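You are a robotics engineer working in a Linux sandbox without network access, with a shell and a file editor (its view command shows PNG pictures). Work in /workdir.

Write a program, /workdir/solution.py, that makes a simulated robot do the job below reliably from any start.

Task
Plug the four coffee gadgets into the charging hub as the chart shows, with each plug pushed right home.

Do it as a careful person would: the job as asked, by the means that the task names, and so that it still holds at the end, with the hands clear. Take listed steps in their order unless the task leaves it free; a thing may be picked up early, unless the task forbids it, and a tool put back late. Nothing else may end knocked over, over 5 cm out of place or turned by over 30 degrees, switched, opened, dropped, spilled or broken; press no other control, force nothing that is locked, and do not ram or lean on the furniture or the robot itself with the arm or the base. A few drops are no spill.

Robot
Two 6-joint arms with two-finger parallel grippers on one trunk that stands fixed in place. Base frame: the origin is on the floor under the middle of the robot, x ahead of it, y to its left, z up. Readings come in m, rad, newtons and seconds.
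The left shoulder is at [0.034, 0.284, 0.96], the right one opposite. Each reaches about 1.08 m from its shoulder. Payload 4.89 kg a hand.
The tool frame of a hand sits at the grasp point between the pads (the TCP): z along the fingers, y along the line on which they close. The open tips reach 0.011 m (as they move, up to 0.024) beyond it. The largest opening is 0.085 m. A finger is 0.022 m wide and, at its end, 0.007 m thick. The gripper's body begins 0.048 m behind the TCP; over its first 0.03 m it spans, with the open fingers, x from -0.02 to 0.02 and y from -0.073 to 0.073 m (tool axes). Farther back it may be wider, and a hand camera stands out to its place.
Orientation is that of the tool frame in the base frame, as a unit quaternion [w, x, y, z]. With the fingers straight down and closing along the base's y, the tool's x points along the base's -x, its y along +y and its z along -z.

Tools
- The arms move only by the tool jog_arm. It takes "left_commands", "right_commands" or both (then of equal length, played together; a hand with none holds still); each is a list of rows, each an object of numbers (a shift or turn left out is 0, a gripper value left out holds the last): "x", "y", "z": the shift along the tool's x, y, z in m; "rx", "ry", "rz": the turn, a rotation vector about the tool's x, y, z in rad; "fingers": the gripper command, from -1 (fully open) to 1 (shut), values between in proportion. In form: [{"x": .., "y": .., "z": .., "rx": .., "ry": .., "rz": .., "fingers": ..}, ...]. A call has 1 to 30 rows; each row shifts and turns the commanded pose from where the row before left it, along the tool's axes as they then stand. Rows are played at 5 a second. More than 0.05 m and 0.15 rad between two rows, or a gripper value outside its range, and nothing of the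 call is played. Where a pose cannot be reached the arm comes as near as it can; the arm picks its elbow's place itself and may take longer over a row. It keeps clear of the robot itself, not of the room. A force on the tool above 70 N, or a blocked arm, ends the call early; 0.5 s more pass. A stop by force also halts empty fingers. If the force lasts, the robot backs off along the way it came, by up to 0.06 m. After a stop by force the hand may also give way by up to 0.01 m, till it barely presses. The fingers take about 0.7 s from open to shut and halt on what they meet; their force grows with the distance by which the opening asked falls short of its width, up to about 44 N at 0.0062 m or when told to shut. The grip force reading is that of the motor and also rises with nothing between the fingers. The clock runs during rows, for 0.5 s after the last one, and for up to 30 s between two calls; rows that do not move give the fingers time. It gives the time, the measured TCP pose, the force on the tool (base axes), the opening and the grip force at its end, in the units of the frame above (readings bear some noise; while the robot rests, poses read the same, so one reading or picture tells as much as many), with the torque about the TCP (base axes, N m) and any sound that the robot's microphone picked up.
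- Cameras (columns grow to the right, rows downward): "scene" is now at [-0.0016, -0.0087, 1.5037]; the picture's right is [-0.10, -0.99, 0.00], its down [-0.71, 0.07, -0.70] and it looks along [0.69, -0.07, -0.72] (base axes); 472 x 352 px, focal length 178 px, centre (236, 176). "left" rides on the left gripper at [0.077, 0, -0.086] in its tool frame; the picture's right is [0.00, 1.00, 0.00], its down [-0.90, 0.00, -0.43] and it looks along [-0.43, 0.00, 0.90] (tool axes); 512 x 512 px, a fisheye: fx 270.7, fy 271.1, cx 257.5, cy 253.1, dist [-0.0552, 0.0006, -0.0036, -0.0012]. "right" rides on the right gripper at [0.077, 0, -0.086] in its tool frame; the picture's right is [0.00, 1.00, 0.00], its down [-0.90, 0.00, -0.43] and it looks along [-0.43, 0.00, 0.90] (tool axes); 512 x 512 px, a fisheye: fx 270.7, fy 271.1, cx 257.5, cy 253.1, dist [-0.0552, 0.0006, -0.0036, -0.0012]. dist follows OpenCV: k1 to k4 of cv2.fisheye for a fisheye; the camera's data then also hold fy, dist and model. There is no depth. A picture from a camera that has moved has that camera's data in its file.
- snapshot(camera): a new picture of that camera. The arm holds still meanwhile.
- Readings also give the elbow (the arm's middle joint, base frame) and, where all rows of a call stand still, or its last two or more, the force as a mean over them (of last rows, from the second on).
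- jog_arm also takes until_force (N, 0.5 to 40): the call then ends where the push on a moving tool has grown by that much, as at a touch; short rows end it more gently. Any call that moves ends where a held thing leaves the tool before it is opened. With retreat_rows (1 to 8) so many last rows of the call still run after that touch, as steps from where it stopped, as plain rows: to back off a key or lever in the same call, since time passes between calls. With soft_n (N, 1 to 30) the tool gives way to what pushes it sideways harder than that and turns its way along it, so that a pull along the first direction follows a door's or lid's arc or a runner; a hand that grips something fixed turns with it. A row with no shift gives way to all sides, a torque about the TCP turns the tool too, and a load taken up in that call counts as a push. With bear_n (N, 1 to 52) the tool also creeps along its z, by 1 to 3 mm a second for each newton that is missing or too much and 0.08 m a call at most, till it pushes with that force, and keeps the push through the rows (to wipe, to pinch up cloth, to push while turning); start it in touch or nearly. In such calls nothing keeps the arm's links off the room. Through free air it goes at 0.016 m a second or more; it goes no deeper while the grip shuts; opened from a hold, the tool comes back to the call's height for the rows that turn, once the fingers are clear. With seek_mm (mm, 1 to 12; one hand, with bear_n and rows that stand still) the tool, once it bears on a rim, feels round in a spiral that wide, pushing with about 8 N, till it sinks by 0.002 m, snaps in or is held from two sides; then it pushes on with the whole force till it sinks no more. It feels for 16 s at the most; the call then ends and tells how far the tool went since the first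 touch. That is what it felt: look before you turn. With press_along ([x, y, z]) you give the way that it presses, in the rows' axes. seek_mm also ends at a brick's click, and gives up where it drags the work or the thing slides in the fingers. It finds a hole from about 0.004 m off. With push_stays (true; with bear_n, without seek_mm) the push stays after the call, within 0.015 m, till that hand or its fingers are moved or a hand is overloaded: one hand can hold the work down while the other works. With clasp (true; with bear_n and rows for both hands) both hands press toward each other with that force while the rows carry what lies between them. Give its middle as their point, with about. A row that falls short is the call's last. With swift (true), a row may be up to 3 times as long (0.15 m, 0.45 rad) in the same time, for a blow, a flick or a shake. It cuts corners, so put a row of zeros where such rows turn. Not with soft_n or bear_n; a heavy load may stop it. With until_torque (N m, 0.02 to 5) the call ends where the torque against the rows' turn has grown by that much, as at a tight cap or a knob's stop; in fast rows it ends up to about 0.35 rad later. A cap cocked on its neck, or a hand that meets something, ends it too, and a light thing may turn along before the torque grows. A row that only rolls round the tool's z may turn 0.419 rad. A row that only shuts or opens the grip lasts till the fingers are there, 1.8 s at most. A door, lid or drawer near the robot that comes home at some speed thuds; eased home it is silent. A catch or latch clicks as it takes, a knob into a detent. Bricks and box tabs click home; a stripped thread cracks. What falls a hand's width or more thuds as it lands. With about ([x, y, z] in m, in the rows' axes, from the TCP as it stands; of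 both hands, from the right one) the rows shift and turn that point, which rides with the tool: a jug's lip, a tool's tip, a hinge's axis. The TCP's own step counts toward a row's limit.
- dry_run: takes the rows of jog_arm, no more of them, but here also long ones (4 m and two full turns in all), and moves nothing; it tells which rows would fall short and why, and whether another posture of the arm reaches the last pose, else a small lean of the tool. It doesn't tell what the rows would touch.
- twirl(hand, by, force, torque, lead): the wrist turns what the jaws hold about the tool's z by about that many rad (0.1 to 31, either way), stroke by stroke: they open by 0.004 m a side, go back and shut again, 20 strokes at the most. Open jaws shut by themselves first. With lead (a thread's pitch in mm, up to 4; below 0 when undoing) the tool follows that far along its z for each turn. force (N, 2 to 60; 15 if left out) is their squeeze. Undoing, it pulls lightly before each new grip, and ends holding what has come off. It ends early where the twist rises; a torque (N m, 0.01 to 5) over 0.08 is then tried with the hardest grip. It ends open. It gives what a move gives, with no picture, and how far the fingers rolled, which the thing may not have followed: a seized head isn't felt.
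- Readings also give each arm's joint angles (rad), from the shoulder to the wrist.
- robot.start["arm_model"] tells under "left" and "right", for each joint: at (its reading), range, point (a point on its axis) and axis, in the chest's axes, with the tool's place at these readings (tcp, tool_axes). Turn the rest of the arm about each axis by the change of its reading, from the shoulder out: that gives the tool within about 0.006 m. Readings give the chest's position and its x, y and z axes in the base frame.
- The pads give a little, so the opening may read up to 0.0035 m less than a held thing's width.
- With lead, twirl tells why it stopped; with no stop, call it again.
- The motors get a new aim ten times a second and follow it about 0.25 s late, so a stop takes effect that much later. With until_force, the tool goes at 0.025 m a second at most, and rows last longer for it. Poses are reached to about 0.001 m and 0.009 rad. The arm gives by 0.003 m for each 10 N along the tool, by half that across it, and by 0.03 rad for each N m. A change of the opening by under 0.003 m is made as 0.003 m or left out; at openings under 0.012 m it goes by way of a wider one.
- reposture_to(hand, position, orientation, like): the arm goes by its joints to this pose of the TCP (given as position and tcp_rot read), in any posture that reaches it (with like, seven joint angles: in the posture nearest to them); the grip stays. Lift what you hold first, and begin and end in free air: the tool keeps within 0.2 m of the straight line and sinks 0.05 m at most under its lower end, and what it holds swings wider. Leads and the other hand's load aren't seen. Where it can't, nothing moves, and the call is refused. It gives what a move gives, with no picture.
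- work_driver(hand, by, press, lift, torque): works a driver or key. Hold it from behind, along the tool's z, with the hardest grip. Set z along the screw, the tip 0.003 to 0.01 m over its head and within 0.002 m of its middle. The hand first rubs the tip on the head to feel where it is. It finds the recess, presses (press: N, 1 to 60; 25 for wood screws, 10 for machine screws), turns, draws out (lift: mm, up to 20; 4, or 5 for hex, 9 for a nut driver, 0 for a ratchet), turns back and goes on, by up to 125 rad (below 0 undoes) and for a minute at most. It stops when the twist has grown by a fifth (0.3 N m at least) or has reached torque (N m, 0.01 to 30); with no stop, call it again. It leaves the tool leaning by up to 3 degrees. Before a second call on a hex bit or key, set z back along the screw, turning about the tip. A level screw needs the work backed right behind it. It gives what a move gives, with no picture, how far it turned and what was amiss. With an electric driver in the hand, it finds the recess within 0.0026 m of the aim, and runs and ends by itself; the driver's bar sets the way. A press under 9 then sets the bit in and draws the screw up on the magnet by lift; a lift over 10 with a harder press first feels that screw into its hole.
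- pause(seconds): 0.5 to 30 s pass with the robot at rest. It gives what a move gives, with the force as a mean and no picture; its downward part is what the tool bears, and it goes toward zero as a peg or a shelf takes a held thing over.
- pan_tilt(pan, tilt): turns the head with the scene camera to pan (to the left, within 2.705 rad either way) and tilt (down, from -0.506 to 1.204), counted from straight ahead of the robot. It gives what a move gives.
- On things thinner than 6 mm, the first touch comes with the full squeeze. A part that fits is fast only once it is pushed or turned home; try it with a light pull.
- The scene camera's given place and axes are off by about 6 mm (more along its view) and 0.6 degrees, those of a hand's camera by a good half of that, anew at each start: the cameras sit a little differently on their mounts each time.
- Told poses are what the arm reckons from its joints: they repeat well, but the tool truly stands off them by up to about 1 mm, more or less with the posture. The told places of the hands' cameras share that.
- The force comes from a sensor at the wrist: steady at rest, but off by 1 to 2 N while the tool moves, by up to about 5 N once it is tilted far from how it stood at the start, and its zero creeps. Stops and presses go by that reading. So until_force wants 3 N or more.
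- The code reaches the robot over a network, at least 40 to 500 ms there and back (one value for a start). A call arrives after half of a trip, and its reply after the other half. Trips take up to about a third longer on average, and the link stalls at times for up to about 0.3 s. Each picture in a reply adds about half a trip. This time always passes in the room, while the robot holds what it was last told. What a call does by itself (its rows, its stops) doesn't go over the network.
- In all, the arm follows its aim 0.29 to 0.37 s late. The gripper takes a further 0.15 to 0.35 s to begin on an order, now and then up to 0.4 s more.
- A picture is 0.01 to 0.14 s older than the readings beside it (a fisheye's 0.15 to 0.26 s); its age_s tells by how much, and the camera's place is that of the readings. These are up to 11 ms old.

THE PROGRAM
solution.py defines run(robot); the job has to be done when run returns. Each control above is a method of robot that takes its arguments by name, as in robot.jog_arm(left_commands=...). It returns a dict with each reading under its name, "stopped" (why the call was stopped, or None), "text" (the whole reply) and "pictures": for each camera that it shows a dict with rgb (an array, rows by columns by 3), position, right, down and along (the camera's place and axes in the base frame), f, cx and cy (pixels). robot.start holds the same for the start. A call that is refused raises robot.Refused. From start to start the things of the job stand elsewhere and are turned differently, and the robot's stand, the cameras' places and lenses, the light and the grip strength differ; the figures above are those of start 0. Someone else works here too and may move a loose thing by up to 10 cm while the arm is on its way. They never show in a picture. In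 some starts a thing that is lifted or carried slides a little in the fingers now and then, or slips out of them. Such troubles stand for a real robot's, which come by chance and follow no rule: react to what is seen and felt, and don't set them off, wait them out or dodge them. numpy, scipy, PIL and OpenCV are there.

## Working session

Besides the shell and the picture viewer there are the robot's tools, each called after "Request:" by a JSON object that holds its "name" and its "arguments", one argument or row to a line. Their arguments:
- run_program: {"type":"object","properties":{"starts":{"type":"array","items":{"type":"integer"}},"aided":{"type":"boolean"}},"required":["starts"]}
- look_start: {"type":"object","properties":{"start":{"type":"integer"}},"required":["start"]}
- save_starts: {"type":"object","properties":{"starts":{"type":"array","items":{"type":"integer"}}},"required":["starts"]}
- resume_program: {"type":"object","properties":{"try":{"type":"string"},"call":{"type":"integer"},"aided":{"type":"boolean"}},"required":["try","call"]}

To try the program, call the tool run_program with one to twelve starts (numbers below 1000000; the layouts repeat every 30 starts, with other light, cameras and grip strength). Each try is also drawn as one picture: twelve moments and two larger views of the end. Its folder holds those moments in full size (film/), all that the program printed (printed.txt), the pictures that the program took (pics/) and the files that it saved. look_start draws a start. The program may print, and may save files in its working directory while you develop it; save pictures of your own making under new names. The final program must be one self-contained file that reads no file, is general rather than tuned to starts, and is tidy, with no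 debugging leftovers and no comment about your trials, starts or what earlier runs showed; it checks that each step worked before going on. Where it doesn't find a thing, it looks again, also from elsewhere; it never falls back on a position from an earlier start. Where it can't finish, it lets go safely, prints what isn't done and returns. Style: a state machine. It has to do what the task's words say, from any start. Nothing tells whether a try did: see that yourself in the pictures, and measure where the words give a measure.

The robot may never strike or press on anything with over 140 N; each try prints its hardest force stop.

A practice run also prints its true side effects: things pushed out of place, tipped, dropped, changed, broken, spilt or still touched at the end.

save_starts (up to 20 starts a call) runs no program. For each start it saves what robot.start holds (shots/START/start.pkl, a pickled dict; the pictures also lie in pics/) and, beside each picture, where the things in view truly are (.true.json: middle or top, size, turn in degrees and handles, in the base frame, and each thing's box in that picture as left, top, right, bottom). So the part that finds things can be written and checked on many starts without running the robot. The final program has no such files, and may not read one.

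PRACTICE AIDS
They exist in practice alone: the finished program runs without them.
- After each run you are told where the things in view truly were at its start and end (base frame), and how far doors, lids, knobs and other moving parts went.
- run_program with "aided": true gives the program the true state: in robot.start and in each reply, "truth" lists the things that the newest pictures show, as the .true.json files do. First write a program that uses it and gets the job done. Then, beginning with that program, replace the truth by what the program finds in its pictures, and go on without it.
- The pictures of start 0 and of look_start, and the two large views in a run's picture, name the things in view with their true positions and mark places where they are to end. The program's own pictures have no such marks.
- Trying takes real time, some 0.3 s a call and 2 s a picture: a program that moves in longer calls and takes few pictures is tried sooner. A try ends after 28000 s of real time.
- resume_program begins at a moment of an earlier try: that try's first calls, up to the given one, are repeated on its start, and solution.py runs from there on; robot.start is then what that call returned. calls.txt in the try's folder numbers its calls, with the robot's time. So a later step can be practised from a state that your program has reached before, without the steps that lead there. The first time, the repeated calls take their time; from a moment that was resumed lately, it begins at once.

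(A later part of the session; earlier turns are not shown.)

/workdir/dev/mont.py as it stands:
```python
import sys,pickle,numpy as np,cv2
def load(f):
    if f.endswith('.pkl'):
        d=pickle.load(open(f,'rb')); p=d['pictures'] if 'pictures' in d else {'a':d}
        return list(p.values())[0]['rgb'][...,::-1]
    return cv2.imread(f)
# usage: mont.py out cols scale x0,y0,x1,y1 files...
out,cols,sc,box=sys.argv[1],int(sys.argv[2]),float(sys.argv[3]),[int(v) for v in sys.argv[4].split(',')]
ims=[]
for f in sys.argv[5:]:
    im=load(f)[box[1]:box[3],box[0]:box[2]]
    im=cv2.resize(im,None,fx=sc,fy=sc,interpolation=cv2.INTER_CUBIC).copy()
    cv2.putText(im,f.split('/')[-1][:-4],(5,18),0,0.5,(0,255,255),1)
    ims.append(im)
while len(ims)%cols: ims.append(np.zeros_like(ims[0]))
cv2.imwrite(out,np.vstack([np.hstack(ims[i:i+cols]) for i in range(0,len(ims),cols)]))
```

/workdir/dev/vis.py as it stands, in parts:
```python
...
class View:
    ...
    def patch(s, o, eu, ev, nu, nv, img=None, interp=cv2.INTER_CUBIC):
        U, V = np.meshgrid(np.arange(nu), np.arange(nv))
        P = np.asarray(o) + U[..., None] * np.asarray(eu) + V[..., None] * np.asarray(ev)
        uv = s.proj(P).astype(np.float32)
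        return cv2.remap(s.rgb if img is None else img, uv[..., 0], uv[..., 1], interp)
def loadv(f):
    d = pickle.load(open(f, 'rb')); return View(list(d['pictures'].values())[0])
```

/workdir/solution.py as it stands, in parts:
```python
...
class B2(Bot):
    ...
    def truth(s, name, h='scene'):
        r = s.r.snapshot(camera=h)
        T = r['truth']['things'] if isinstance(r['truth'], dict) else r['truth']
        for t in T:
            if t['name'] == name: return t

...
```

Request:
{"name": "resume_program", "arguments": {
  "try": "runs/009_start0",
  "call": 16,
  "aided": true
}}

```text
start 0: the program ran to its end; ended at 214 s after 110 calls; force stops 0; side effects: dock red lead usb is still touched; picture: runs/011_start0/film.png
truly, at the start (base frame, m): white lead middle [0.666, -0.045, 0.742]; flat white plug middle [0.785, -0.021, 0.745], turned -97.0 degrees; round white plug middle [0.775, -0.1, 0.746], turned -97.0 degrees; blue lead middle [0.663, 0.27, 0.744]; flat blue plug middle [0.773, 0.328, 0.745], turned -80.0 degrees; round blue plug middle [0.784, 0.247, 0.746], turned -84.0 degrees; red lead middle [0.636, -0.336, 0.742]; flat red plug middle [0.748, -0.285, 0.745], turned -85.0 degrees; round red plug middle [0.755, -0.365, 0.746], turned -85.0 degrees; green lead middle [0.697, 0.173, 0.742]; flat green plug middle [0.819, 0.172, 0.745], turned -109.0 degrees; round green plug middle [0.793, 0.097, 0.746], turned -109.0 degrees
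truly, at the end (base frame, m): white lead middle [0.666, -0.045, 0.742]; flat white plug middle [0.785, -0.021, 0.745], turned -97.0 degrees; round white plug middle [0.775, -0.1, 0.746], turned -98.0 degrees; blue lead middle [0.663, 0.27, 0.744]; flat blue plug middle [0.773, 0.328, 0.745], turned -80.0 degrees; round blue plug middle [0.784, 0.247, 0.746], turned -84.0 degrees; red lead middle [0.711, -0.134, 0.752]; flat red plug middle [0.851, -0.022, 0.786], turned -90.0 degrees; round red plug middle [0.751, -0.34, 0.746], turned -168.0 degrees; green lead middle [0.697, 0.173, 0.742]; flat green plug middle [0.819, 0.172, 0.745], turned -109.0 degrees; round green plug middle [0.793, 0.097, 0.746], turned -109.0 degrees; mug warmer middle [0.916, -0.198, 0.787], turned -86.0 degrees; coffee scale middle [0.908, 0.193, 0.788], turned -83.0 degrees; charging chart middle [1.153, -0.096, 0.873], turned -87.0 degrees; bean grinder middle [0.897, -0.339, 0.86], turned -85.0 degrees
, -3, 0, 0, 0) start [-2.8  0.5  0. ] end [0.9 0.1 0. ] F [ 0.2  0.9 -0.7] None
(1.5, 0, 0, 0, 0) start [-3.   0.1  0.6] end [ 1.3 -0.4 -0.7] F [-1.2 -0.6 -3.4] None
(-1.5, 0, 0, 0, 0) start [-3.2  0.  -0.2] end [ 0.9  0.1 -0.5] F [-0.4 -0.3 -0.5] None
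(2.5, 0, 0, 0, 0) start [-3.3  0.1  0.5] end [ 0.7 -0.2  0.2] F [-0.3 -0.2 -0.5] None
(-2.5, 0, 0, 0, 0) start [-3.   0.   0.1] end [0.7 0.  0. ] F [-0.2  0.3 -0.5] None
(0, 0, 4, 0, 0) start [-2.7 -0.2  0.2] end [ 3.7  0.7 -0.6] F [-0.3 -0.3 -2.4] None
(0, 0, 8, 0, 0) start [-3.2 -0.3  0.1] end [ 2.9  0.7 -0.8] F [-1.1  0.1 -1.9] None
(0, 0, 0, 4, 0) start [-2.7  0.2 -0.5] end [ 4.1  0.6 -0.7] F [ 1.8  0.  -0.4] None
(0, 0, 0, -4, 0) start [-3.7 -0.5  0.2] end [ 2.9  0.5 -0.7] F [-1.  -0.4 -1.2] None
(0, 0, 0, 8, 0) start [-3.5 -0.2 -0.1] end [ 3.   0.2 -0.6] F [-0.2 -0.5 -3. ] None
(0, 0, 0, 0, 5) start [-2.6  0.8 -1.1] end [ 3.   0.6 -0.4] F [-1.   0.6 -1. ] None
(0, 0, 0, 0, 10) start [-3.3 -0.8 -0.2] end [ 1.9 -0.2 -0.7] F [-1.3  2.4 -0.4] None
(0, 0, 0, 0, 0) start [-2.6  0.1 -0.2] end [ 3.4  0.1 -0.7] F [ 1.5  1.2 -1. ] None
before [0.8302, -0.0204, 0.8092] F [-1.8, -2.8, 0.8] M [0.36, -0.22, 0.13] w 0.0168 43.7 {}
seek [0.8438, -0.0218, 0.8082] F [-3.7, -2.5, 2.4] M [0.26, -0.15, 0.08] w 0.0168 43.9 {'stopped': 'stopped in row 10 (right hand): it sank and bears again, or is held from two sides; the commanded pose is now the measured one', 'the right tool went since the first touch': [0.0107, -0.0014, -0.0013], 'heard': 'snap'}
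h: 0.0851
left_finger_force: 0.0
left_joint angles: [-0.326, -0.166, 0.0, 2.063, 2.18, 1.477, -0.312]
left_elbow: [-0.0039, 0.3911, 1.3792]
right_position: [0.8438, -0.0218, 0.8082]
right_tcp_rot: [0.132, 0.001, 0.991, -0.004]
right_ft_force: [-3.7, -2.5, 2.4]
right_mean force: [-9.98, -2.59, 1.71]
right_moment: [0.26, -0.15, 0.08]
right_width: 0.0168
right_finger_force: 43.9
right_joint angles: [0.344, 1.016, 0.0, 0.995, 2.258, 1.667, 0.335]
right_elbow: [0.3979, -0.292, 1.1838]
right joints allow a turn about the tool's z of: [2.618, -3.316]
the right tool went since the first touch: [0.0107, -0.0014, -0.0013]
chest position: [0.0001, 0.0001, 0.96]
chest axes: [[1.0, 0.0, 0.0001], [0.0, 1.0, 0.0], [-0.0001, 0.0, 1.0]]
head pan, tilt: [-0.103, 0.799]
heard: snap
stopped in row 10 (right hand): it sank and bears again, or is held from two sides; the commanded pose is now the measured one
after [0.8437, -0.0218, 0.8081] F [-2.7, -2.4, 3.0] M [0.27, -0.23, 0.09] w 0.0168 44.2 {}
```

```bash
cd /workdir && head -9 runs/011_start0/printed.txt; R=runs/011_start0; python3 dev/mont.py tmp/m.png 3 2.2 186,240,336,380 runs/009_start0/g4.pkl $R/g{0,1}.pkl
```

```text
(0, 0, 0, 0, 0) start [-3.4 -0.2  0.4] end [3.9 0.2 0.1] F [2.4 0.8 0. ] None
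(0, 1, 0, 0, 0) start [-3.5  0.   0.3] end [ 2.8  0.3 -0.5] F [-1.5 -0.5 -2.7] None
(0, -1, 0, 0, 0) start [-3.5 -0.1  0.1] end [ 0.1 -0.2  0.1] F [ 0.6  0.4 -0.2] None
(0, 1.5, 0, 0, 0) start [-3.3 -0.1  0. ] end [ 2.6  0.1 -1.1] F [-1.4  0.1 -5.4] None
(0, -1.5, 0, 0, 0) start [-2.9 -0.2  0.3] end [-0.1  0.2  0.5] F [0.1 0.3 0.1] None
(0, 2, 0, 0, 0) start [-2.4 -0.3  0.6] end [ 0.7 -0.6  0.4] F [-0.1  0.  -0.5] None
(0, -2, 0, 0, 0) start [-3.2  0.  -0.5] end [0.6 0.1 0.8] F [ 0.3 -0.5  1.6] None
(0, 3, 0, 0, 0) start [-3.1 -0.1  0.1] end [ 0.7 -0.1 -0.1] F [ 0.   1.  -0.2] None
(0, -3, 0, 0, 0) start [-2.8  0.5  0. ] end [0.9 0.1 0. ] F [ 0.2  0.9 -0.7] None
```

View /workdir/tmp/m.png

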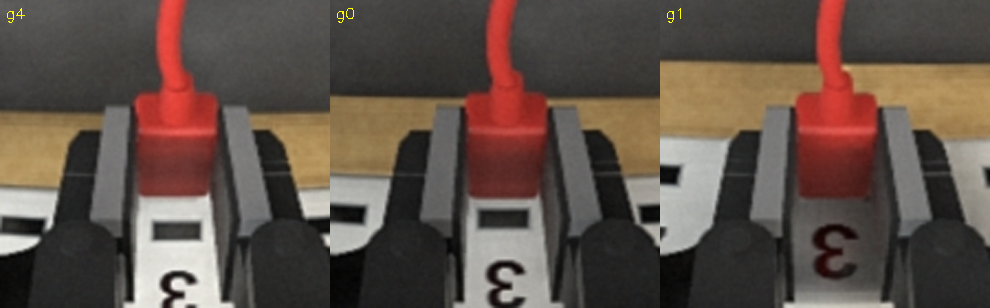

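```bash
cd /workdir && cat > tmp/t7.py <<'EOF'
import sys,json; sys.path.insert(0,'dev')
from vis import *
ims=[]
for s in range(30):
    T={}
    for c in ['scene','right','left']:
        for x in json.load(open(f'shots/{s}/pics/000_{c}.true.json'))['things']: T[x['name']]=x
    P={n:x for n,x in T.items() if 'plug' in n}
    C=np.array([x['centre'] for x in P.values()]); D=np.linalg.norm(C[:,None]-C[None],axis=2)+np.eye(len(C))
    Y=[x['yaw']+90 for x in P.values()]
    print(s,len(P),'mind %.3f'%D.min(),'x %.3f %.3f'%(C[:,0].min(),C[:,0].max()),'y %.2f %.2f'%(C[:,1].min(),C[:,1].max()),'yaw',min(Y),max(Y),[(n,x['centre'][2],x['tilt']) for n,x in P.items() if abs(x['tilt']-90)>2 or x['centre'][2]>0.747])
    d=pickle.load(open(f'shots/{s}/start.pkl','rb'))
    res=0.002
    a=[View(d['pictures'][h]).patch([0.88,0.56,0.745],[0,-res,0],[-res,0,0],560,170) for h in ('left','right')]
    im=np.hstack([a[0][:,:280],a[1][:,280:]]).copy(); cv2.putText(im,str(s),(3,160),0,0.6,(255,255,0),1); ims.append(im)
cv2.imwrite('tmp/m.png',np.vstack([np.hstack(ims[i:i+3]) for i in range(0,30,3)])[...,::-1])
EOF
python3 tmp/t7.py
```

```text
0 8 mind 0.079 x 0.748 0.819 y -0.36 0.33 yaw -19.0 10.0 []
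1 8 mind 0.072 x 0.701 0.798 y -0.32 0.31 yaw -37.0 17.0 [('flat white plug', 0.746, 87), ('round blue plug', 0.747, 87)]
2 8 mind 0.063 x 0.759 0.815 y -0.34 0.34 yaw -33.0 7.0 []
3 8 mind 0.079 x 0.670 0.795 y -0.27 0.35 yaw -17.0 31.0 []
4 8 mind 0.076 x 0.670 0.780 y -0.32 0.39 yaw -27.0 17.0 []
5 8 mind 0.079 x 0.704 0.809 y -0.29 0.47 yaw 1.0 28.0 []
6 8 mind 0.060 x 0.723 0.804 y -0.24 0.42 yaw -32.0 24.0 []
7 8 mind 0.078 x 0.748 0.807 y -0.27 0.37 yaw -10.0 2.0 []
8 8 mind 0.078 x 0.698 0.794 y -0.30 0.32 yaw -4.0 9.0 [('round green plug', 0.747, 87)]
9 8 mind 0.051 x 0.754 0.817 y -0.26 0.41 yaw -28.0 27.0 []
10 8 mind 0.079 x 0.746 0.811 y -0.35 0.35 yaw -21.0 31.0 []
11 8 mind 0.079 x 0.688 0.808 y -0.35 0.31 yaw -3.0 19.0 []
12 8 mind 0.077 x 0.713 0.821 y -0.36 0.42 yaw -17.0 14.0 []
13 8 mind 0.080 x 0.709 0.815 y -0.41 0.29 yaw -42.0 22.0 []
14 8 mind 0.077 x 0.733 0.812 y -0.35 0.30 yaw -29.0 29.0 [('flat red plug', 0.746, 87)]
15 8 mind 0.078 x 0.721 0.825 y -0.36 0.37 yaw 5.0 35.0 []
16 8 mind 0.079 x 0.681 0.823 y -0.47 0.20 yaw -32.0 34.0 []
17 8 mind 0.079 x 0.705 0.813 y -0.27 0.37 yaw -22.0 22.0 []
18 8 mind 0.079 x 0.659 0.798 y -0.32 0.29 yaw -29.0 17.0 []
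19 8 mind 0.068 x 0.703 0.784 y -0.34 0.37 yaw -33.0 24.0 []
20 8 mind 0.067 x 0.702 0.823 y -0.24 0.32 yaw -39.0 9.0 [('flat red plug', 0.746, 87)]
21 8 mind 0.054 x 0.660 0.765 y -0.34 0.25 yaw -12.0 24.0 [('flat white plug', 0.746, 87), ('round blue plug', 0.747, 93)]
22 8 mind 0.078 x 0.661 0.800 y -0.32 0.37 yaw -12.0 12.0 []
23 8 mind 0.055 x 0.678 0.819 y -0.21 0.38 yaw -27.0 17.0 []
24 8 mind 0.073 x 0.756 0.810 y -0.38 0.28 yaw -16.0 15.0 [('flat green plug', 0.746, 87)]
25 8 mind 0.079 x 0.733 0.796 y -0.41 0.27 yaw -37.0 11.0 []
26 8 mind 0.080 x 0.730 0.801 y -0.26 0.46 yaw -28.0 34.0 [('round green plug', 0.747, 87)]
27 8 mind 0.080 x 0.706 0.823 y -0.44 0.26 yaw -16.0 6.0 []
28 7 mind 0.080 x 0.701 0.810 y -0.34 0.33 yaw -28.0 26.0 [('flat white plug', 0.746, 87)]
29 8 mind 0.079 x 0.707 0.804 y -0.30 0.38 yaw -32.0 23.0 []
```

View /workdir/tmp/m.png

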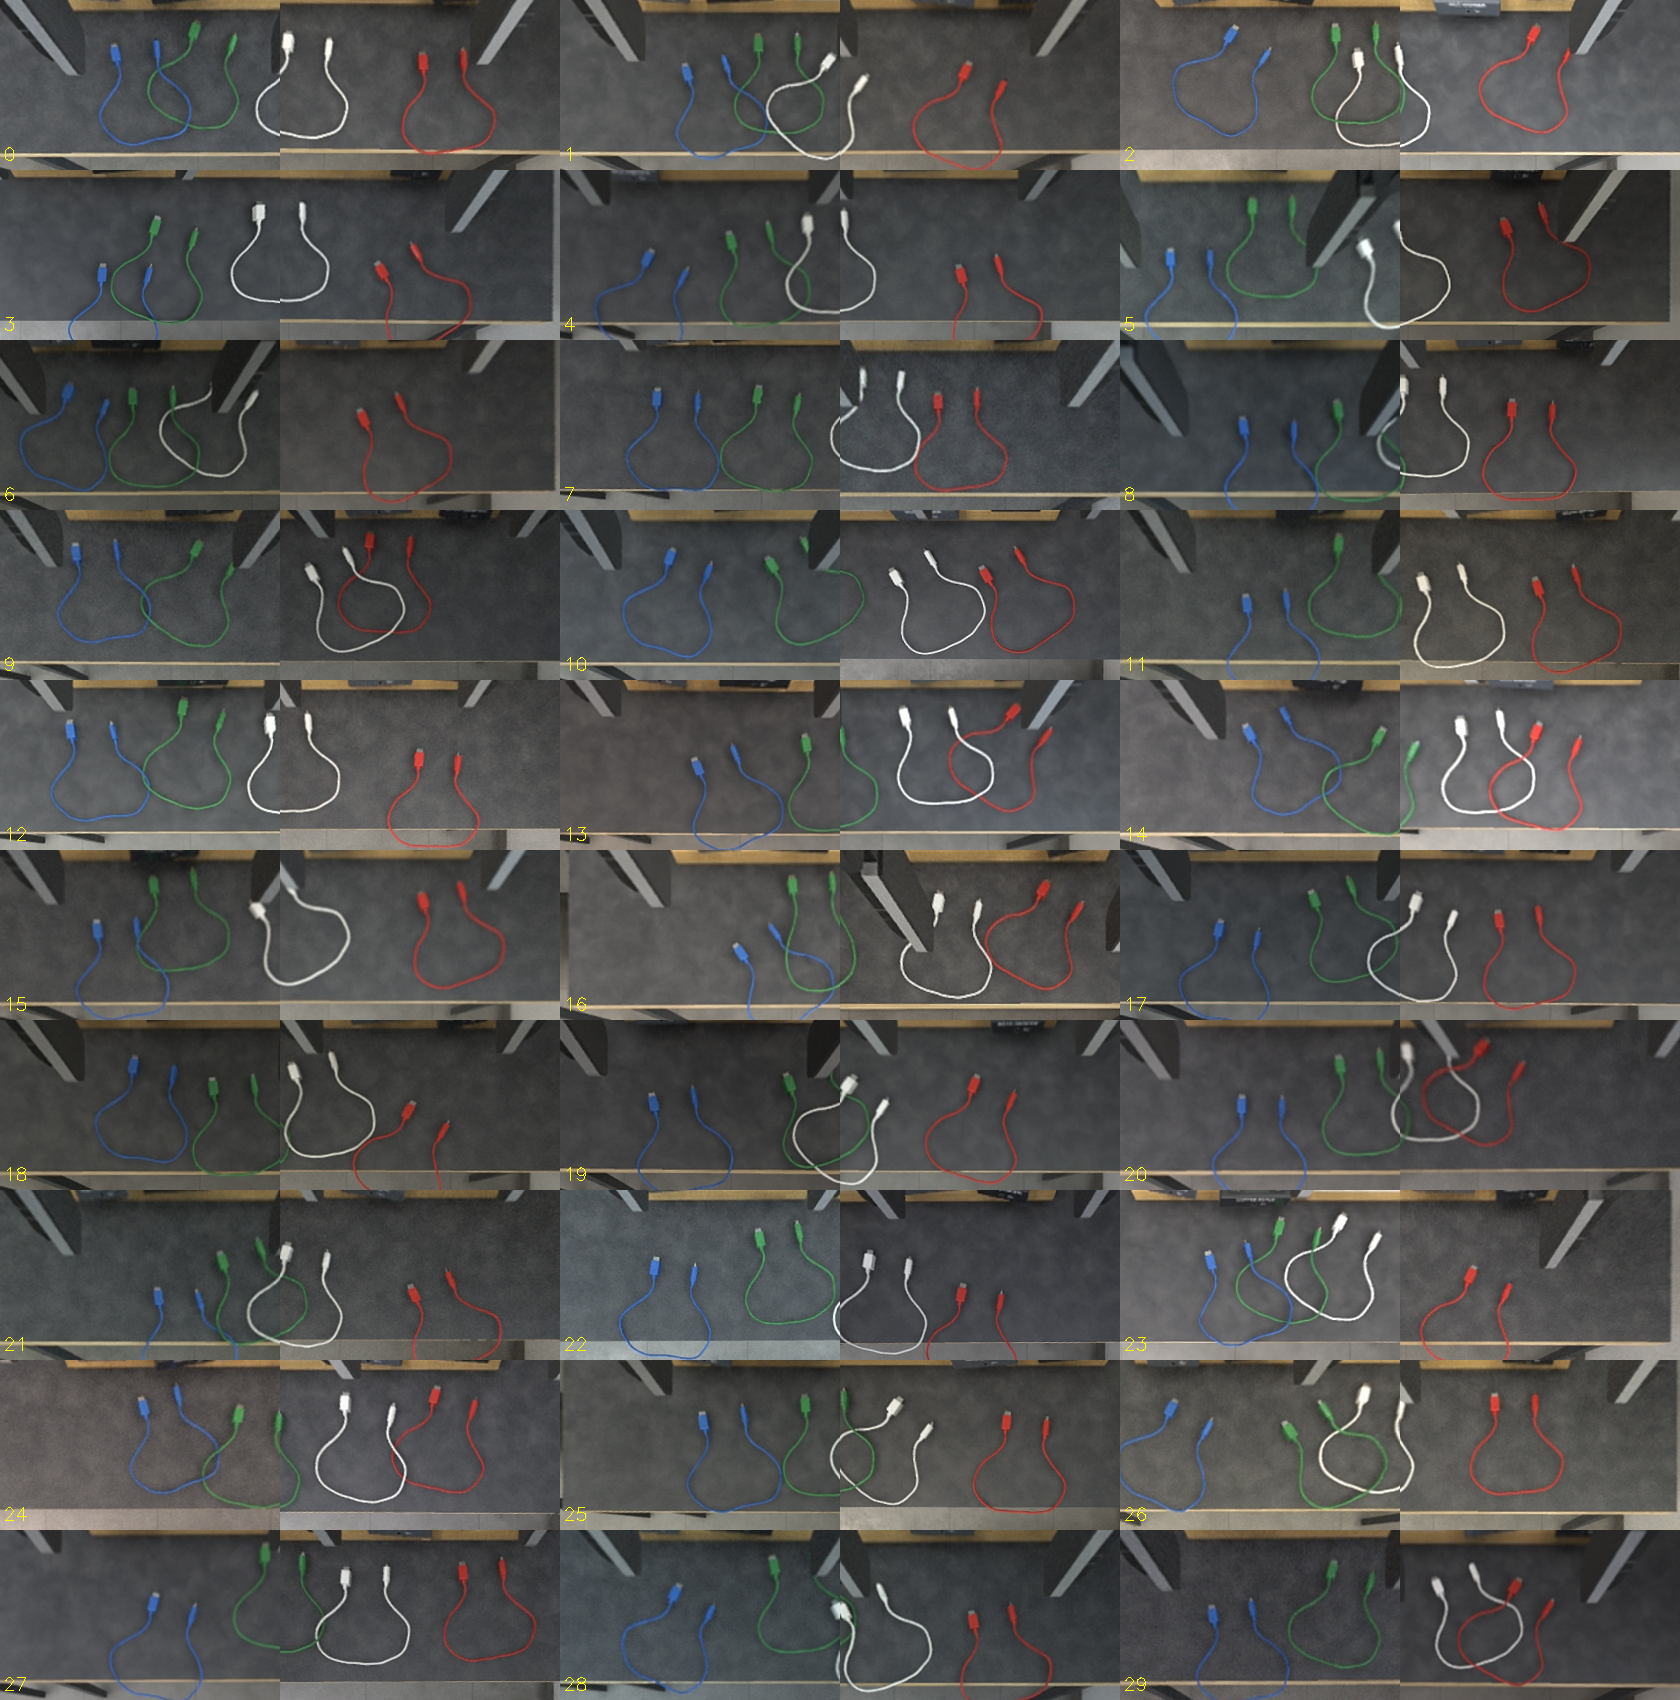

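```bash
cd /workdir && mkdir -p src && cat > src/a_geometry.py <<'EOF'
"""Plug the four coffee gadgets into the charging hub as the chart shows.

The hands find the hub and calibrate their cameras on it, read the chart, and
slide each gadget against the tray's back rail. Then they take one plug after
another from the table and push it home. See Job for the state machine.
"""
import itertools
import math
from dataclasses import dataclass

import cv2
import numpy as np
from scipy.optimize import least_squares, linear_sum_assignment
from scipy.spatial.transform import Rotation

HANDS = ("left", "right")
SIDE = {"left": 1.0, "right": -1.0}
COLOURS = ("white", "blue", "red", "green")
UP = np.array([0.0, 0.0, 1.0])

# The robot (m, rad).
ARM_BASE = np.array([0.06, 0.42, 0.96])     # of the left arm; the right one is opposite
ARM_OFFSET = 0.134                          # of the wrist, sideways from the arm's plane
ARM_LENGTH = 0.817                          # upper arm and forearm
WRIST_LINK = 0.1
WRIST_TO_TCP = 0.242
ROLL_LIMIT = 2.95
FULL_OPENING = 0.085
FINGER_REACH = 0.024                        # of nearly shut tips beyond the TCP
FINGER_HALF_WIDTH = 0.011
FINGER_THICKNESS = 0.007
CAMERA_MOUNT = np.array([0.077, 0.0, -0.086])
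FINGERS_DOWN = np.diag([-1.0, 1.0, -1.0])
LEAN = 0.35                                 # of the fingers from upright while they hold a plug

# The things (m).
PORT_PITCH = 0.044
PORT_HEIGHT = 0.045                         # over the table
SOCKET_HEIGHT = 0.043
TRAY_HEIGHT = 0.03
TRAY_LIP = 0.015                            # how far the tray stands out before the hub
HUB_HALF_WIDTH = 0.095
BODY_HALF = 0.014                           # half the length of a plug's body
NOSE = 0.009                                # the metal part that goes into a socket
BOOT = 0.009
CABLE_RADIUS = 0.0023
PLUG_WIDTH = {"flat": 0.017, "round": 0.012}
PLUG_HEIGHT = {"flat": 0.011, "round": 0.012}


# ---------------------------------------------------------------- geometry

def unit(vector):
    return vector / np.linalg.norm(vector)


def wrap(angle):
    return (angle + math.pi) % (2 * math.pi) - math.pi


def ahead(yaw):
    return np.array([math.cos(yaw), math.sin(yaw), 0.0])


def leftward(yaw):
    return ahead(yaw + math.pi / 2)


def attitude(yaw=0.0, pitch=0.0, roll=0.0):
    """Axes turned left by yaw, nose up by pitch and then about the nose by roll."""
    return Rotation.from_euler("ZYX", [yaw, -pitch, roll]).as_matrix()


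def angles_of(axes):
    yaw, dip, roll = Rotation.from_matrix(axes).as_euler("ZYX")
    return np.array([yaw, -dip, roll])


@dataclass
class Pose:
    """A place and three axes (the columns)."""
    place: np.ndarray
    axes: np.ndarray

    def __matmul__(self, other):
        return Pose(self.apply(other.place), self.axes @ other.axes)

    def apply(self, points):
        return np.asarray(points) @ self.axes.T + self.place

    def inverse(self):
        return Pose(-self.axes.T @ self.place, self.axes.T)

    def shifted(self, shift):
        return Pose(self.place + shift, self.axes)

    @property
    def heading(self):
        return math.atan2(self.axes[1, 0], self.axes[0, 0])


def tool_pose(place, yaw=0.0, lean=0.0, roll=0.0):
    """The tool with its camera behind the fingers, which point down and lean ahead."""
    return Pose(np.array(place, float), attitude(yaw, lean, roll) @ FINGERS_DOWN)


def aimed_at(target, spot, yaw=0.0, lean=0.0, roll=0.0):
    """The tool pose that has the target at the given spot of the tool's frame."""
    pose = tool_pose(target, yaw, lean, roll)
    return pose.shifted(-pose.axes @ np.array(spot, float))


def arm_azimuth(hand, pose):
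    """The direction of the arm's plane, and the wrist's place from the arm's base."""
    wrist = pose.place - WRIST_TO_TCP * pose.axes[:, 2] - ARM_BASE * [1, SIDE[hand], 1]
    aside = math.asin(min(1.0, ARM_OFFSET / math.hypot(wrist[0], wrist[1])))
    return math.atan2(wrist[1], wrist[0]) + SIDE[hand] * aside, wrist


def spare_reach(hand, pose):
    """How much farther the arm could stretch at this pose; below zero it is out of reach."""
    azimuth, wrist = arm_azimuth(hand, pose)
    link = unit(np.cross(pose.axes[:, 2], leftward(azimuth)))
    if math.acos(np.clip(-pose.axes[:, 0] @ link, -1, 1)) > ROLL_LIMIT:
        return -1.0
    joint = wrist - WRIST_LINK * link
    return ARM_LENGTH - math.hypot(joint @ ahead(azimuth), joint[2])

EOF
cat > src/b_arm.py <<'EOF'

# ---------------------------------------------------------------- the arms

class Trouble(Exception):
    """A step did not work out; the state machine decides how to go on."""


class Arms:
    """Moves the hands by poses in the base frame and keeps the newest readings."""

    def __init__(self, robot):
        self.robot = robot
        self.reading = robot.start
        self.aim = {hand: self.pose(hand) for hand in HANDS}
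        self.correction = {hand: np.zeros(6) for hand in HANDS}
        self.heard = ""

    def pose(self, hand):
        w, x, y, z = self.reading[hand + "_tcp_rot"]
        return Pose(np.array(self.reading[hand + "_position"], float),
                    Rotation.from_quat([x, y, z, w]).as_matrix())

    def force(self, hand):
        return np.array(self.reading[hand + "_ft_force"], float)

    def opening(self, hand):
        return self.reading[hand + "_width"]

    def look(self, hand):
        return View(self.robot.snapshot(camera=hand)["pictures"][hand], self.correction[hand])

    def jog(self, hand, rows, **options):
        """Plays the rows; tells why the call was stopped, or None."""
        self.reading = self.robot.jog_arm(**{hand + "_commands": rows}, **options)
        self.heard += str(self.reading.get("heard") or "")
        return self.reading["stopped"]

    def rest(self, hand):
        self.jog(hand, [{"x": 0.0}] * 2)

    def grip(self, hand, opening):
        self.jog(hand, [{"fingers": self.finger_command(opening)}])

    @staticmethod
    def finger_command(opening):
        return float(np.clip(1 - 2 * opening / FULL_OPENING, -1, 1))

    def rows_to(self, hand, goals, step, turn):
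        """Rows through the goals, turning the way that the wrist's last joint allows."""
        def coordinates(pose):
            angles = angles_of(pose.axes @ FINGERS_DOWN)
            azimuth = arm_azimuth(hand, pose)[0]
            angles[0] = azimuth + wrap(angles[0] - azimuth)
            return np.r_[pose.place, angles]

        rows, last = [], self.aim[hand]
        for goal in goals:
            start, end = coordinates(last), coordinates(goal)
            count = math.ceil(max(np.linalg.norm(end[:3] - start[:3]) / step,
                                  np.linalg.norm(end[3:] - start[3:]) / turn, 1))
            for between in np.linspace(start, end, count + 1)[1:]:
                pose = tool_pose(between[:3], *between[3:])
                change = last.inverse() @ pose
                values = np.r_[change.place, Rotation.from_matrix(change.axes).as_rotvec()]
                rows.append(dict(zip(("x", "y", "z", "rx", "ry", "rz"), values.tolist())))
                last = pose
        return rows

    def move(self, hand, *goals, step=0.04, turn=0.11, opening=None):
        """A free move that ends at rest. Raises Trouble if the hand does not get there."""
        rows = self.rows_to(hand, goals, step, turn) + [{"x": 0.0}] * 2
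        if opening is not None:
            rows[0]["fingers"] = self.finger_command(opening)
        for first in range(0, len(rows), 30):
            stopped = self.jog(hand, rows[first:first + 30])
            if stopped:
                self.aim[hand] = self.pose(hand)
                raise Trouble(f"the {hand} hand's move was {stopped}")
        goal, pose = goals[-1], self.pose(hand)
        turned = Rotation.from_matrix(goal.axes.T @ pose.axes).as_rotvec()
        self.aim[hand] = Pose((goal.place + pose.place) / 2,
                              goal.axes @ Rotation.from_rotvec(turned / 2).as_matrix())
        if np.linalg.norm(goal.place - pose.place) > 0.008 or np.linalg.norm(turned) > 0.06:
            self.aim[hand] = goal
            raise Trouble(f"the {hand} hand fell short of its goal")

    def feel(self, hand, shift, force, step=0.001):
        """Shifts the hand slowly till the push has grown by force; tells whether it did."""
        start = self.aim[hand]
        length = np.linalg.norm(shift)
        step = max(step, length / 29.5)
        stopped = self.jog(hand, self.rows_to(hand, [start.shifted(shift)], step, 0.1),
                           until_force=force)
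        if stopped:
            length = (self.pose(hand).place - start.place) @ unit(shift)
        self.aim[hand] = start.shifted(length * unit(shift))
        return bool(stopped)

    def seek(self, hand, direction, force, width_mm):
        """Bears along the direction and feels round for a hole."""
        self.jog(hand, [{"x": 0.0}] * 10, bear_n=force, seek_mm=width_mm,
                 press_along=(self.aim[hand].axes.T @ direction).tolist())
        self.aim[hand] = self.pose(hand)

EOF
cat > src/c_view.py <<'EOF'

# ---------------------------------------------------------------- pictures

class View:
    """A picture of a hand's fisheye camera, with the error of its mount taken out."""

    def __init__(self, picture, correction):
        self.rgb = np.asarray(picture["rgb"], np.float32)
        self.grey = self.rgb.mean(axis=2)
        u, _, vt = np.linalg.svd(np.array([picture[k] for k in ("right", "down", "along")]).T)
        self.told = Pose(np.array(picture["position"], float), u @ vt)
        self.focal = np.array([picture["f"], picture.get("fy", picture["f"])])
        self.centre = np.array([picture["cx"], picture["cy"]])
        self.lens = np.r_[np.array(picture["dist"], float)[::-1], 1.0]
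        self.correct(correction)

    def correct(self, correction):
        self.pose = self.told @ Pose(correction[:3], Rotation.from_rotvec(correction[3:]).as_matrix())

    def project(self, points):
        local = (np.asarray(points) - self.pose.place) @ self.pose.axes
        radius = np.hypot(local[..., 0], local[..., 1]) + 1e-12
        angle = np.minimum(np.arctan2(radius, local[..., 2]), 1.5)
        scale = angle * np.polyval(self.lens, angle * angle) / radius
        return local[..., :2] * scale[..., None] * self.focal + self.centre

    def rays(self, pixels):
        flat = (np.asarray(pixels, float) - self.centre) / self.focal
        radius = np.linalg.norm(flat, axis=-1, keepdims=True) + 1e-12
        angle = radius
        for _ in range(10):
            angle = np.minimum(radius / np.polyval(self.lens, angle * angle), 1.5)
        local = np.concatenate([np.sin(angle) * flat / radius, np.cos(angle)], axis=-1)
        return local @ self.pose.axes.T

    def sample(self, points, image=None, outside=0.0):
        """The picture's values (grey unless another image is given) at a grid of points."""
        return lookup(self.grey if image is None else image, self.project(points), outside)


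def lookup(image, pixels, outside=0.0):
    pixels = pixels.astype(np.float32)
    return cv2.remap(image, pixels[..., 0], pixels[..., 1], cv2.INTER_LINEAR, borderValue=outside)


def wall_grid(centre, yaw, across, heights, step):
    """Points of an upright plane as one facing it along yaw would see them in a picture."""
    right = np.arange(across[0], across[1] + step / 2, step)
    up = np.arange(heights[1], heights[0] - step / 2, -step)
    return centre - right[None, :, None] * leftward(yaw) + up[:, None, None] * UP


def match(image, template):
    """Normalised correlation, given at the place of the template's middle."""
    scores = np.nan_to_num(cv2.matchTemplate(image, template, cv2.TM_CCOEFF_NORMED))
    rows, columns = template.shape[0] // 2, template.shape[1] // 2
    return np.pad(scores, ((rows, rows), (columns, columns)), constant_values=-1.0)


def vertex(before, at, after):
    """Where the parabola through three neighbouring values peaks, from the middle one."""
    bend = before - 2 * at + after
    return np.clip(0.5 * (before - after) / np.minimum(bend, -1e-9), -0.5, 0.5)


def peak(scores, grid):
    """The best score and the point of the grid where it lies, between the grid's steps."""
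    row, column = np.unravel_index(np.argmax(scores[1:-1, 1:-1]), np.subtract(scores.shape, 2))
    row, column = row + 1, column + 1
    point = (grid[row, column]
             + vertex(*scores[row, column - 1:column + 2]) * (grid[0, 1] - grid[0, 0])
             + vertex(*scores[row - 1:row + 2, column]) * (grid[1, 0] - grid[0, 0]))
    return float(scores[row, column]), point


def correlation(first, second):
    first, second = first - first.mean(), second - second.mean()
    return float((first * second).sum() / (np.linalg.norm(first) * np.linalg.norm(second) + 1e-9))


def drawn(shade, half_width, half_height, step, blur):
    """A template: shade(right, up) over a small rectangle, blurred as a picture is."""
    columns, rows = round(half_width / step), round(half_height / step)
    right, up = np.meshgrid(np.arange(-4 * columns, 4 * columns + 1) * step / 4,
                            np.arange(4 * rows, -4 * rows - 1, -1) * step / 4)
    fine = cv2.GaussianBlur(shade(right, up).astype(np.float32), (0, 0), 4 * blur / step)
    return np.ascontiguousarray(fine[::4, ::4])

EOF
cat > src/d_hub.py <<'EOF'

# ---------------------------------------------------------------- the hub

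def port_shade(right, up):
    return 1.0 - ((np.abs(right) < 0.0066) & (np.abs(up) < 0.0028))


def hub_shade(right, up):
    from_port = right - (np.clip(np.floor(right / PORT_PITCH), -2, 1) + 0.5) * PORT_PITCH
    digit = (np.abs(from_port) < 0.004) & (np.abs(up - 0.0185) < 0.007)
    face = (np.abs(right) < HUB_HALF_WIDTH) & (up > -0.015)
    return np.where(face, port_shade(from_port, up) - 0.5 * digit, 0.4)


def port_pose(hub, index):
    """A port of the hub, counted from 0 at the left; its first axis points into it."""
    return hub.shifted(hub.axes[:, 1] * (1.5 - index) * PORT_PITCH)


def find_hub(view):
    """The middle of the hub's row of ports, roughly, or None."""
    template = drawn(hub_shade, 0.102, 0.024, 0.0015, 0.0012)
    best = (0.55, None)
    for distance in np.arange(0.74, 1.0, 0.008):
        grid = wall_grid(np.array([distance, 0.0, 0.0]), 0.0, (-0.42, 0.42), (0.66, 0.92), 0.0015)
        best = max(best, peak(match(view.sample(grid), template), grid), key=lambda found: found[0])
    return None if best[1] is None else Pose(best[1], np.eye(3))


def find_port(view, port, margin):
    """The point of the hub's face where the view shows this port, or None."""
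    grid = wall_grid(port.place, port.heading, (-margin - 0.009, margin + 0.009),
                     (-margin - 0.006, margin + 0.006), 0.0003)
    score, point = peak(match(view.sample(grid), drawn(port_shade, 0.0084, 0.0054, 0.0003, 0.0006)), grid)
    return point if score > 0.8 else None


def find_ports(view, hub):
    """The pixel of each port that the view shows, by its index."""
    grid = wall_grid(hub.place, hub.heading, (-0.135, 0.135), (-0.06, 0.06), 0.001)
    score, middle = peak(match(view.sample(grid), drawn(hub_shade, 0.102, 0.024, 0.001, 0.001)), grid)
    if score < 0.4:
        return {}
    points = {index: find_port(view, port_pose(Pose(middle, hub.axes), index), 0.006) for index in range(4)}
    return {index: view.project(point) for index, point in points.items() if point is not None}


def calibrate(sightings, hub):
    """Fits the camera's error on its mount, and the hub, to (view, port pixels) pairs."""
    def hub_of(values):
        return Pose(hub.place + values[6:9], attitude(hub.heading + values[9]))

    def errors(values):
        parts = [values[:3] / 0.003, values[3:6] / 0.006, values[6:9] / 0.05]
        for view, pixels in sightings:
            view.correct(values[:6])
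            parts += [(view.project(port_pose(hub_of(values), index).place) - pixel) / 0.2
                      for index, pixel in pixels.items()]
        return np.concatenate(parts)

    fit = least_squares(errors, np.zeros(10), x_scale=0.003)
    fit = least_squares(errors, fit.x, x_scale=0.003, loss="soft_l1", f_scale=2.0)
    return fit.x[:6], hub_of(fit.x), 0.2 * float(np.median(np.abs(fit.fun[9:])))

EOF
cat > tmp/t8.py <<'EOF'
import sys,pickle,time,glob
for f in sorted(glob.glob('src/[a-d]_*.py')): exec(open(f).read())
np.set_printoptions(suppress=True,precision=2,linewidth=160)
def lv(f,c=np.zeros(6)): return View(list(pickle.load(open(f,'rb'))['pictures'].values())[0],c)
for h in HANDS:
    V=[lv(f'runs/005_start0/{h}{k}.pkl') for k in range(11)]
    t=time.time(); hub=find_hub(V[0]); print(hub.place,time.time()-t)
    S=[(v,find_ports(v,hub)) for v in V]; print([len(s[1]) for s in S])
    c,H,e=calibrate(S,hub); print(c*1e3,H.place*1e3,H.heading,e)
    for sub in ([0,1,2,3,4,5],[1,2,3,4,5,9,10],[1,2,3,5,9,10],[1,2,4,5,9],[1,3,4,9,10]):
        c,H,e=calibrate([S[i] for i in sub],hub); print(sub,c*1e3,H.place*1e3,round(H.heading,4),round(e,2))
for h,p,l in (('right',[0.8421,-0.0217,0.8065],0.35),('left',[0.5259,0.1941,1.081],0)):
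    print(spare_reach(h,tool_pose(p,0,l)), arm_azimuth(h,tool_pose(p,0,l))[0])
print(0.817-math.sqrt(0.425**2+0.392**2+2*0.425*0.392*math.cos(1.075)))
EOF
python3 tmp/t8.py
```

```text
[0.86 0.   0.79] 0.3528118133544922
[4, 4, 4, 4, 4, 4, 4, 4, 4, 4, 4]
[-2.56  3.09  1.55 -0.81  6.01  6.31] [865.16   0.76 785.81] -0.0021549432529875115 0.09521709384956978
[0, 1, 2, 3, 4, 5] [-2.49  2.84  1.55 -1.84  5.35  9.04] [865.25   0.76 785.78] -0.0055 0.09
[1, 2, 3, 4, 5, 9, 10] [-2.34  2.9   1.57 -1.59  5.01  6.58] [865.19   0.8  785.81] -0.0026 0.08
[1, 2, 3, 5, 9, 10] [-2.25  2.71  1.59 -2.14  5.18  6.38] [865.16   0.92 785.71] -0.0024 0.07
[1, 2, 4, 5, 9] [-2.41  2.95  1.56 -1.34  5.53  4.56] [865.18   0.86 785.83] 0.0004 0.06
[1, 3, 4, 9, 10] [-3.07  3.    1.61 -2.94  7.12  6.36] [865.39   0.48 786.11] -0.0022 0.07
[0.87 0.   0.79] 0.3329038619995117
[4, 4, 4, 4, 4, 4, 4, 4, 4, 4, 4]
[-3.44 -1.66  3.8   5.21 -1.16 -5.29] [864.51  -0.88 785.17] -0.002827445318262032 0.05489490449964762
[0, 1, 2, 3, 4, 5] [-3.36 -1.33  3.73  6.53 -1.63 -4.16] [864.49  -0.91 785.2 ] -0.0041 0.04
[1, 2, 3, 4, 5, 9, 10] [-3.27 -1.64  3.81  5.28 -2.08 -3.8 ] [864.48  -0.89 785.19] -0.005 0.05
[1, 2, 3, 5, 9, 10] [-3.19 -1.67  3.82  5.1  -2.18 -3.93] [864.48  -0.83 785.19] -0.0048 0.05
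[1, 2, 4, 5, 9] [-3.3  -1.52  3.69  5.7  -1.81 -4.92] [864.42  -0.9  785.25] -0.0035 0.03
[1, 3, 4, 9, 10] [-3.13 -1.85  3.84  5.25 -2.84 -3.67] [864.39  -0.88 785.  ] -0.0054 0.05
0.11698887198247998 0.35053680491479855
0.276741636078801 -0.18969089295219443
0.1150007240401425
```

```bash
cd /workdir && cat > src/e_gadgets.py <<'EOF'

# ---------------------------------------------------------------- the gadgets

def socket_scores(image, step):
    """How much each place looks like a dark hole in a bare face, with or without a bright rim."""
    def shade(hole, rim):
        return lambda right, up: np.select([np.hypot(right, up) < 0.0031, np.hypot(right, up) < 0.0043],
                                           [hole, rim])

    return np.max([match(image, drawn(shade(hole, rim), 0.007, 0.0065, step, 0.0006))
                   for hole, rim in ((-1.0, 0.3), (-0.7, 0.7), (-0.35, 1.0))], axis=0)


def find_socket(view, socket, margin):
    """The point of the gadget's face where the view shows this socket, or None."""
    grid = wall_grid(socket.place, socket.heading, (-margin - 0.007, margin + 0.007),
                     (-margin - 0.0065, margin + 0.0065), 0.00025)
    score, point = peak(socket_scores(view.sample(grid), 0.00025), grid)
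    return point if score > 0.65 else None


def meeting_point(views, points):
    """The point nearest to the lines from each view's camera through its point."""
    across = [np.eye(3) - np.outer(ray, ray)
              for ray in (unit(point - view.pose.place) for view, point in zip(views, points))]
    return np.linalg.solve(sum(across), sum(a @ view.pose.place for a, view in zip(across, views)))


def face_heading(views, place, guess):
    """The turn of an upright face at which its lettering looks the same in two views."""
    yaws = guess + np.arange(-0.4, 0.41, 0.02)
    scores = []
    for yaw in yaws:
        grid = wall_grid(place, yaw, (-0.04, 0.04), (-0.005, 0.0165), 0.0005)
        scores.append(correlation(*(view.sample(grid) for view in views)))
    best = 1 + int(np.argmax(scores[1:-1]))
    return yaws[best] + 0.02 * vertex(*scores[best - 1:best + 2]), scores[best]


def refine_socket(views, place, yaw):
    """The socket's pose from the two views nearest to it, or None."""
    views = sorted(views, key=lambda view: np.linalg.norm(view.pose.place - place))[:2]
    for margin in (0.004, 0.002):
        points = [find_socket(view, Pose(place, attitude(yaw)), margin) for view in views]
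        if any(point is None for point in points):
            return None
        place = meeting_point(views, points)
        yaw, likeness = face_heading(views, place, yaw)
    return Pose(place, attitude(yaw)) if likeness > 0.55 else None


def find_sockets(views, hub, span):
    """The sockets that lie within a span to the left (above 0) or right of the hub's middle."""
    step = 0.0006
    found = []
    for depth in np.arange(-0.06, 0.02, 0.002):
        grid = wall_grid(hub.place + depth * hub.axes[:, 0], hub.heading,
                         (-max(span), -min(span)), (-0.0165, 0.0085), step)
        scores = np.sort([socket_scores(view.sample(grid), step) for view in views], axis=0)[-2:].mean(axis=0)
        tops = (scores > 0.55) & (scores == cv2.dilate(scores, np.ones((15, 41), np.uint8)))
        found += zip(scores[tops], grid[tops])
    sockets = []
    for _, place in sorted(found, key=lambda candidate: -candidate[0])[:30]:
        if all(abs((place - socket.place) @ hub.axes[:, 1]) > 0.07 for socket in sockets):
            socket = refine_socket(views, place, hub.heading)
            if socket is not None:
                sockets.append(socket)
    return sockets

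EOF
cat > dev/hook.py <<'EOF'

# ---- development hook
import pickle as _pickle, time as _time
class _Rec:
    def __init__(s, robot):
        s._r = robot; s.start = robot.start; s.Refused = robot.Refused; s.n = 0; s.log = []; s.truth = {}; s.pics = 0
        s._t(robot.start)
    def _t(s, r):
        T = r.get('truth') or []
        for t in (T['things'] if isinstance(T, dict) else T): s.truth[t['name']] = t
    def __getattr__(s, name):
        f = getattr(s._r, name)
        def call(**kw):
            r = f(**kw); s.n += 1; s._t(r); s.pics += name == 'snapshot'
            s.log.append((name, kw, {k: v for k, v in r.items() if k != 'text'}))
            return r
        return call
    def save(s):
        _pickle.dump((dict(s.start), s.log), open('log.pkl', 'wb'))
EOF
cat > dev/collect.py <<'EOF'

def run(robot):
    t0 = _time.time()
    robot = _Rec(robot); arms = Arms(robot); out = {}
    np.set_printoptions(suppress=True, precision=2, linewidth=160)
    park = lambda h: arms.move(h, tool_pose([0.55, 0.42 * SIDE[h], 1.02], 0, 0.3))
    try:
        park('right')
        for h in HANDS:
            sg = SIDE[h]
            arms.move(h, tool_pose([0.62, 0.04 * sg, 0.98], 0, 0.5))
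            hub = find_hub(arms.look(h)); S = []
            for yaw, lean, roll, spot in ((-0.5, 0.3, 0, (0, 0, 0.14)), (0, 0.5, 0.4, (0, 0, 0.13)), (0.5, 0.4, 0, (0, 0, 0.14)), (0, 0.5, -0.4, (0, 0, 0.13)),
                                   (0, 0.9, 0, (0.03, 0, 0.13)), (0, 0.8, 0, (0.01, 0, 0.065)), (0, 0.2, 0, (-0.015, 0, 0.11))):
                arms.move(h, aimed_at(hub.place, spot, yaw, lean, roll)); v = arms.look(h); S.append((v, find_ports(v, hub)))
            c, hub, e = calibrate(S, hub); arms.correction[h] = c; out[h] = (c, hub.place, hub.heading)
            print(h, [len(s[1]) for s in S], c * 1e3, hub.place * 1e3, round(hub.heading, 4), round(e, 2))
            def sweep():
                V = []
                for d in (0.13, 0.22, 0.31, 0.40):
                    arms.move(h, aimed_at(hub.place + sg * d * hub.axes[:, 1], (0.02, 0, 0.11), hub.heading, 0.8), opening=0.05); V.append(arms.look(h))
                So = find_sockets(V, hub, (0.12 * sg, 0.47 * sg))
                for s in So: print('  socket', (s.place - hub.place) * 1e3, round(math.degrees(s.heading), 1))
                return So
            for s in sorted(sweep(), key=lambda s: -abs(s.place[1] - hub.place[1])):
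                p = s.place.copy(); p[2] = hub.place[2] + 0.002; u = hub.axes[:, 0]
                start = aimed_at(p - 0.015 * u, (-0.011, 0, 0.021), hub.heading, 0.5)
                arms.move(h, start.shifted([-0.02, 0, 0.05]), start); f0 = arms.force(h)
                st = arms.feel(h, u * ((hub.place - p) @ u + 0.015 + 0.012), 20, 0.002)
                print('  push', st, (arms.pose(h).apply((-0.011, 0, 0.021)) - hub.place) * 1e3, arms.force(h) - f0, arms.heard)
                arms.move(h, arms.aim[h].shifted(-0.02 * u), start.shifted([-0.02, 0, 0.05]))
            sweep()
            if h == 'left':
                arms.move(h, tool_pose([0.75, hub.place[1], 1.0], 0, 0.9))
                arms.move(h, tool_pose([0.88, hub.place[1], 1.0], 0, 1.25)); arms.look(h)
                arms.move(h, tool_pose([0.75, hub.place[1], 1.0], 0, 0.9))
            arms.move(h, tool_pose([0.775, hub.place[1] + 0.2 * sg, 0.965], 0, 0.0), opening=0.085); arms.look(h)
            park(h)
    finally:
        robot.save(); _pickle.dump(out, open('cal.pkl', 'wb')); print('real', _time.time() - t0, robot.n, robot.pics)
EOF
cat src/[a-e]_*.py dev/hook.py dev/collect.py > solution.py
```

```text
(no output)
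```

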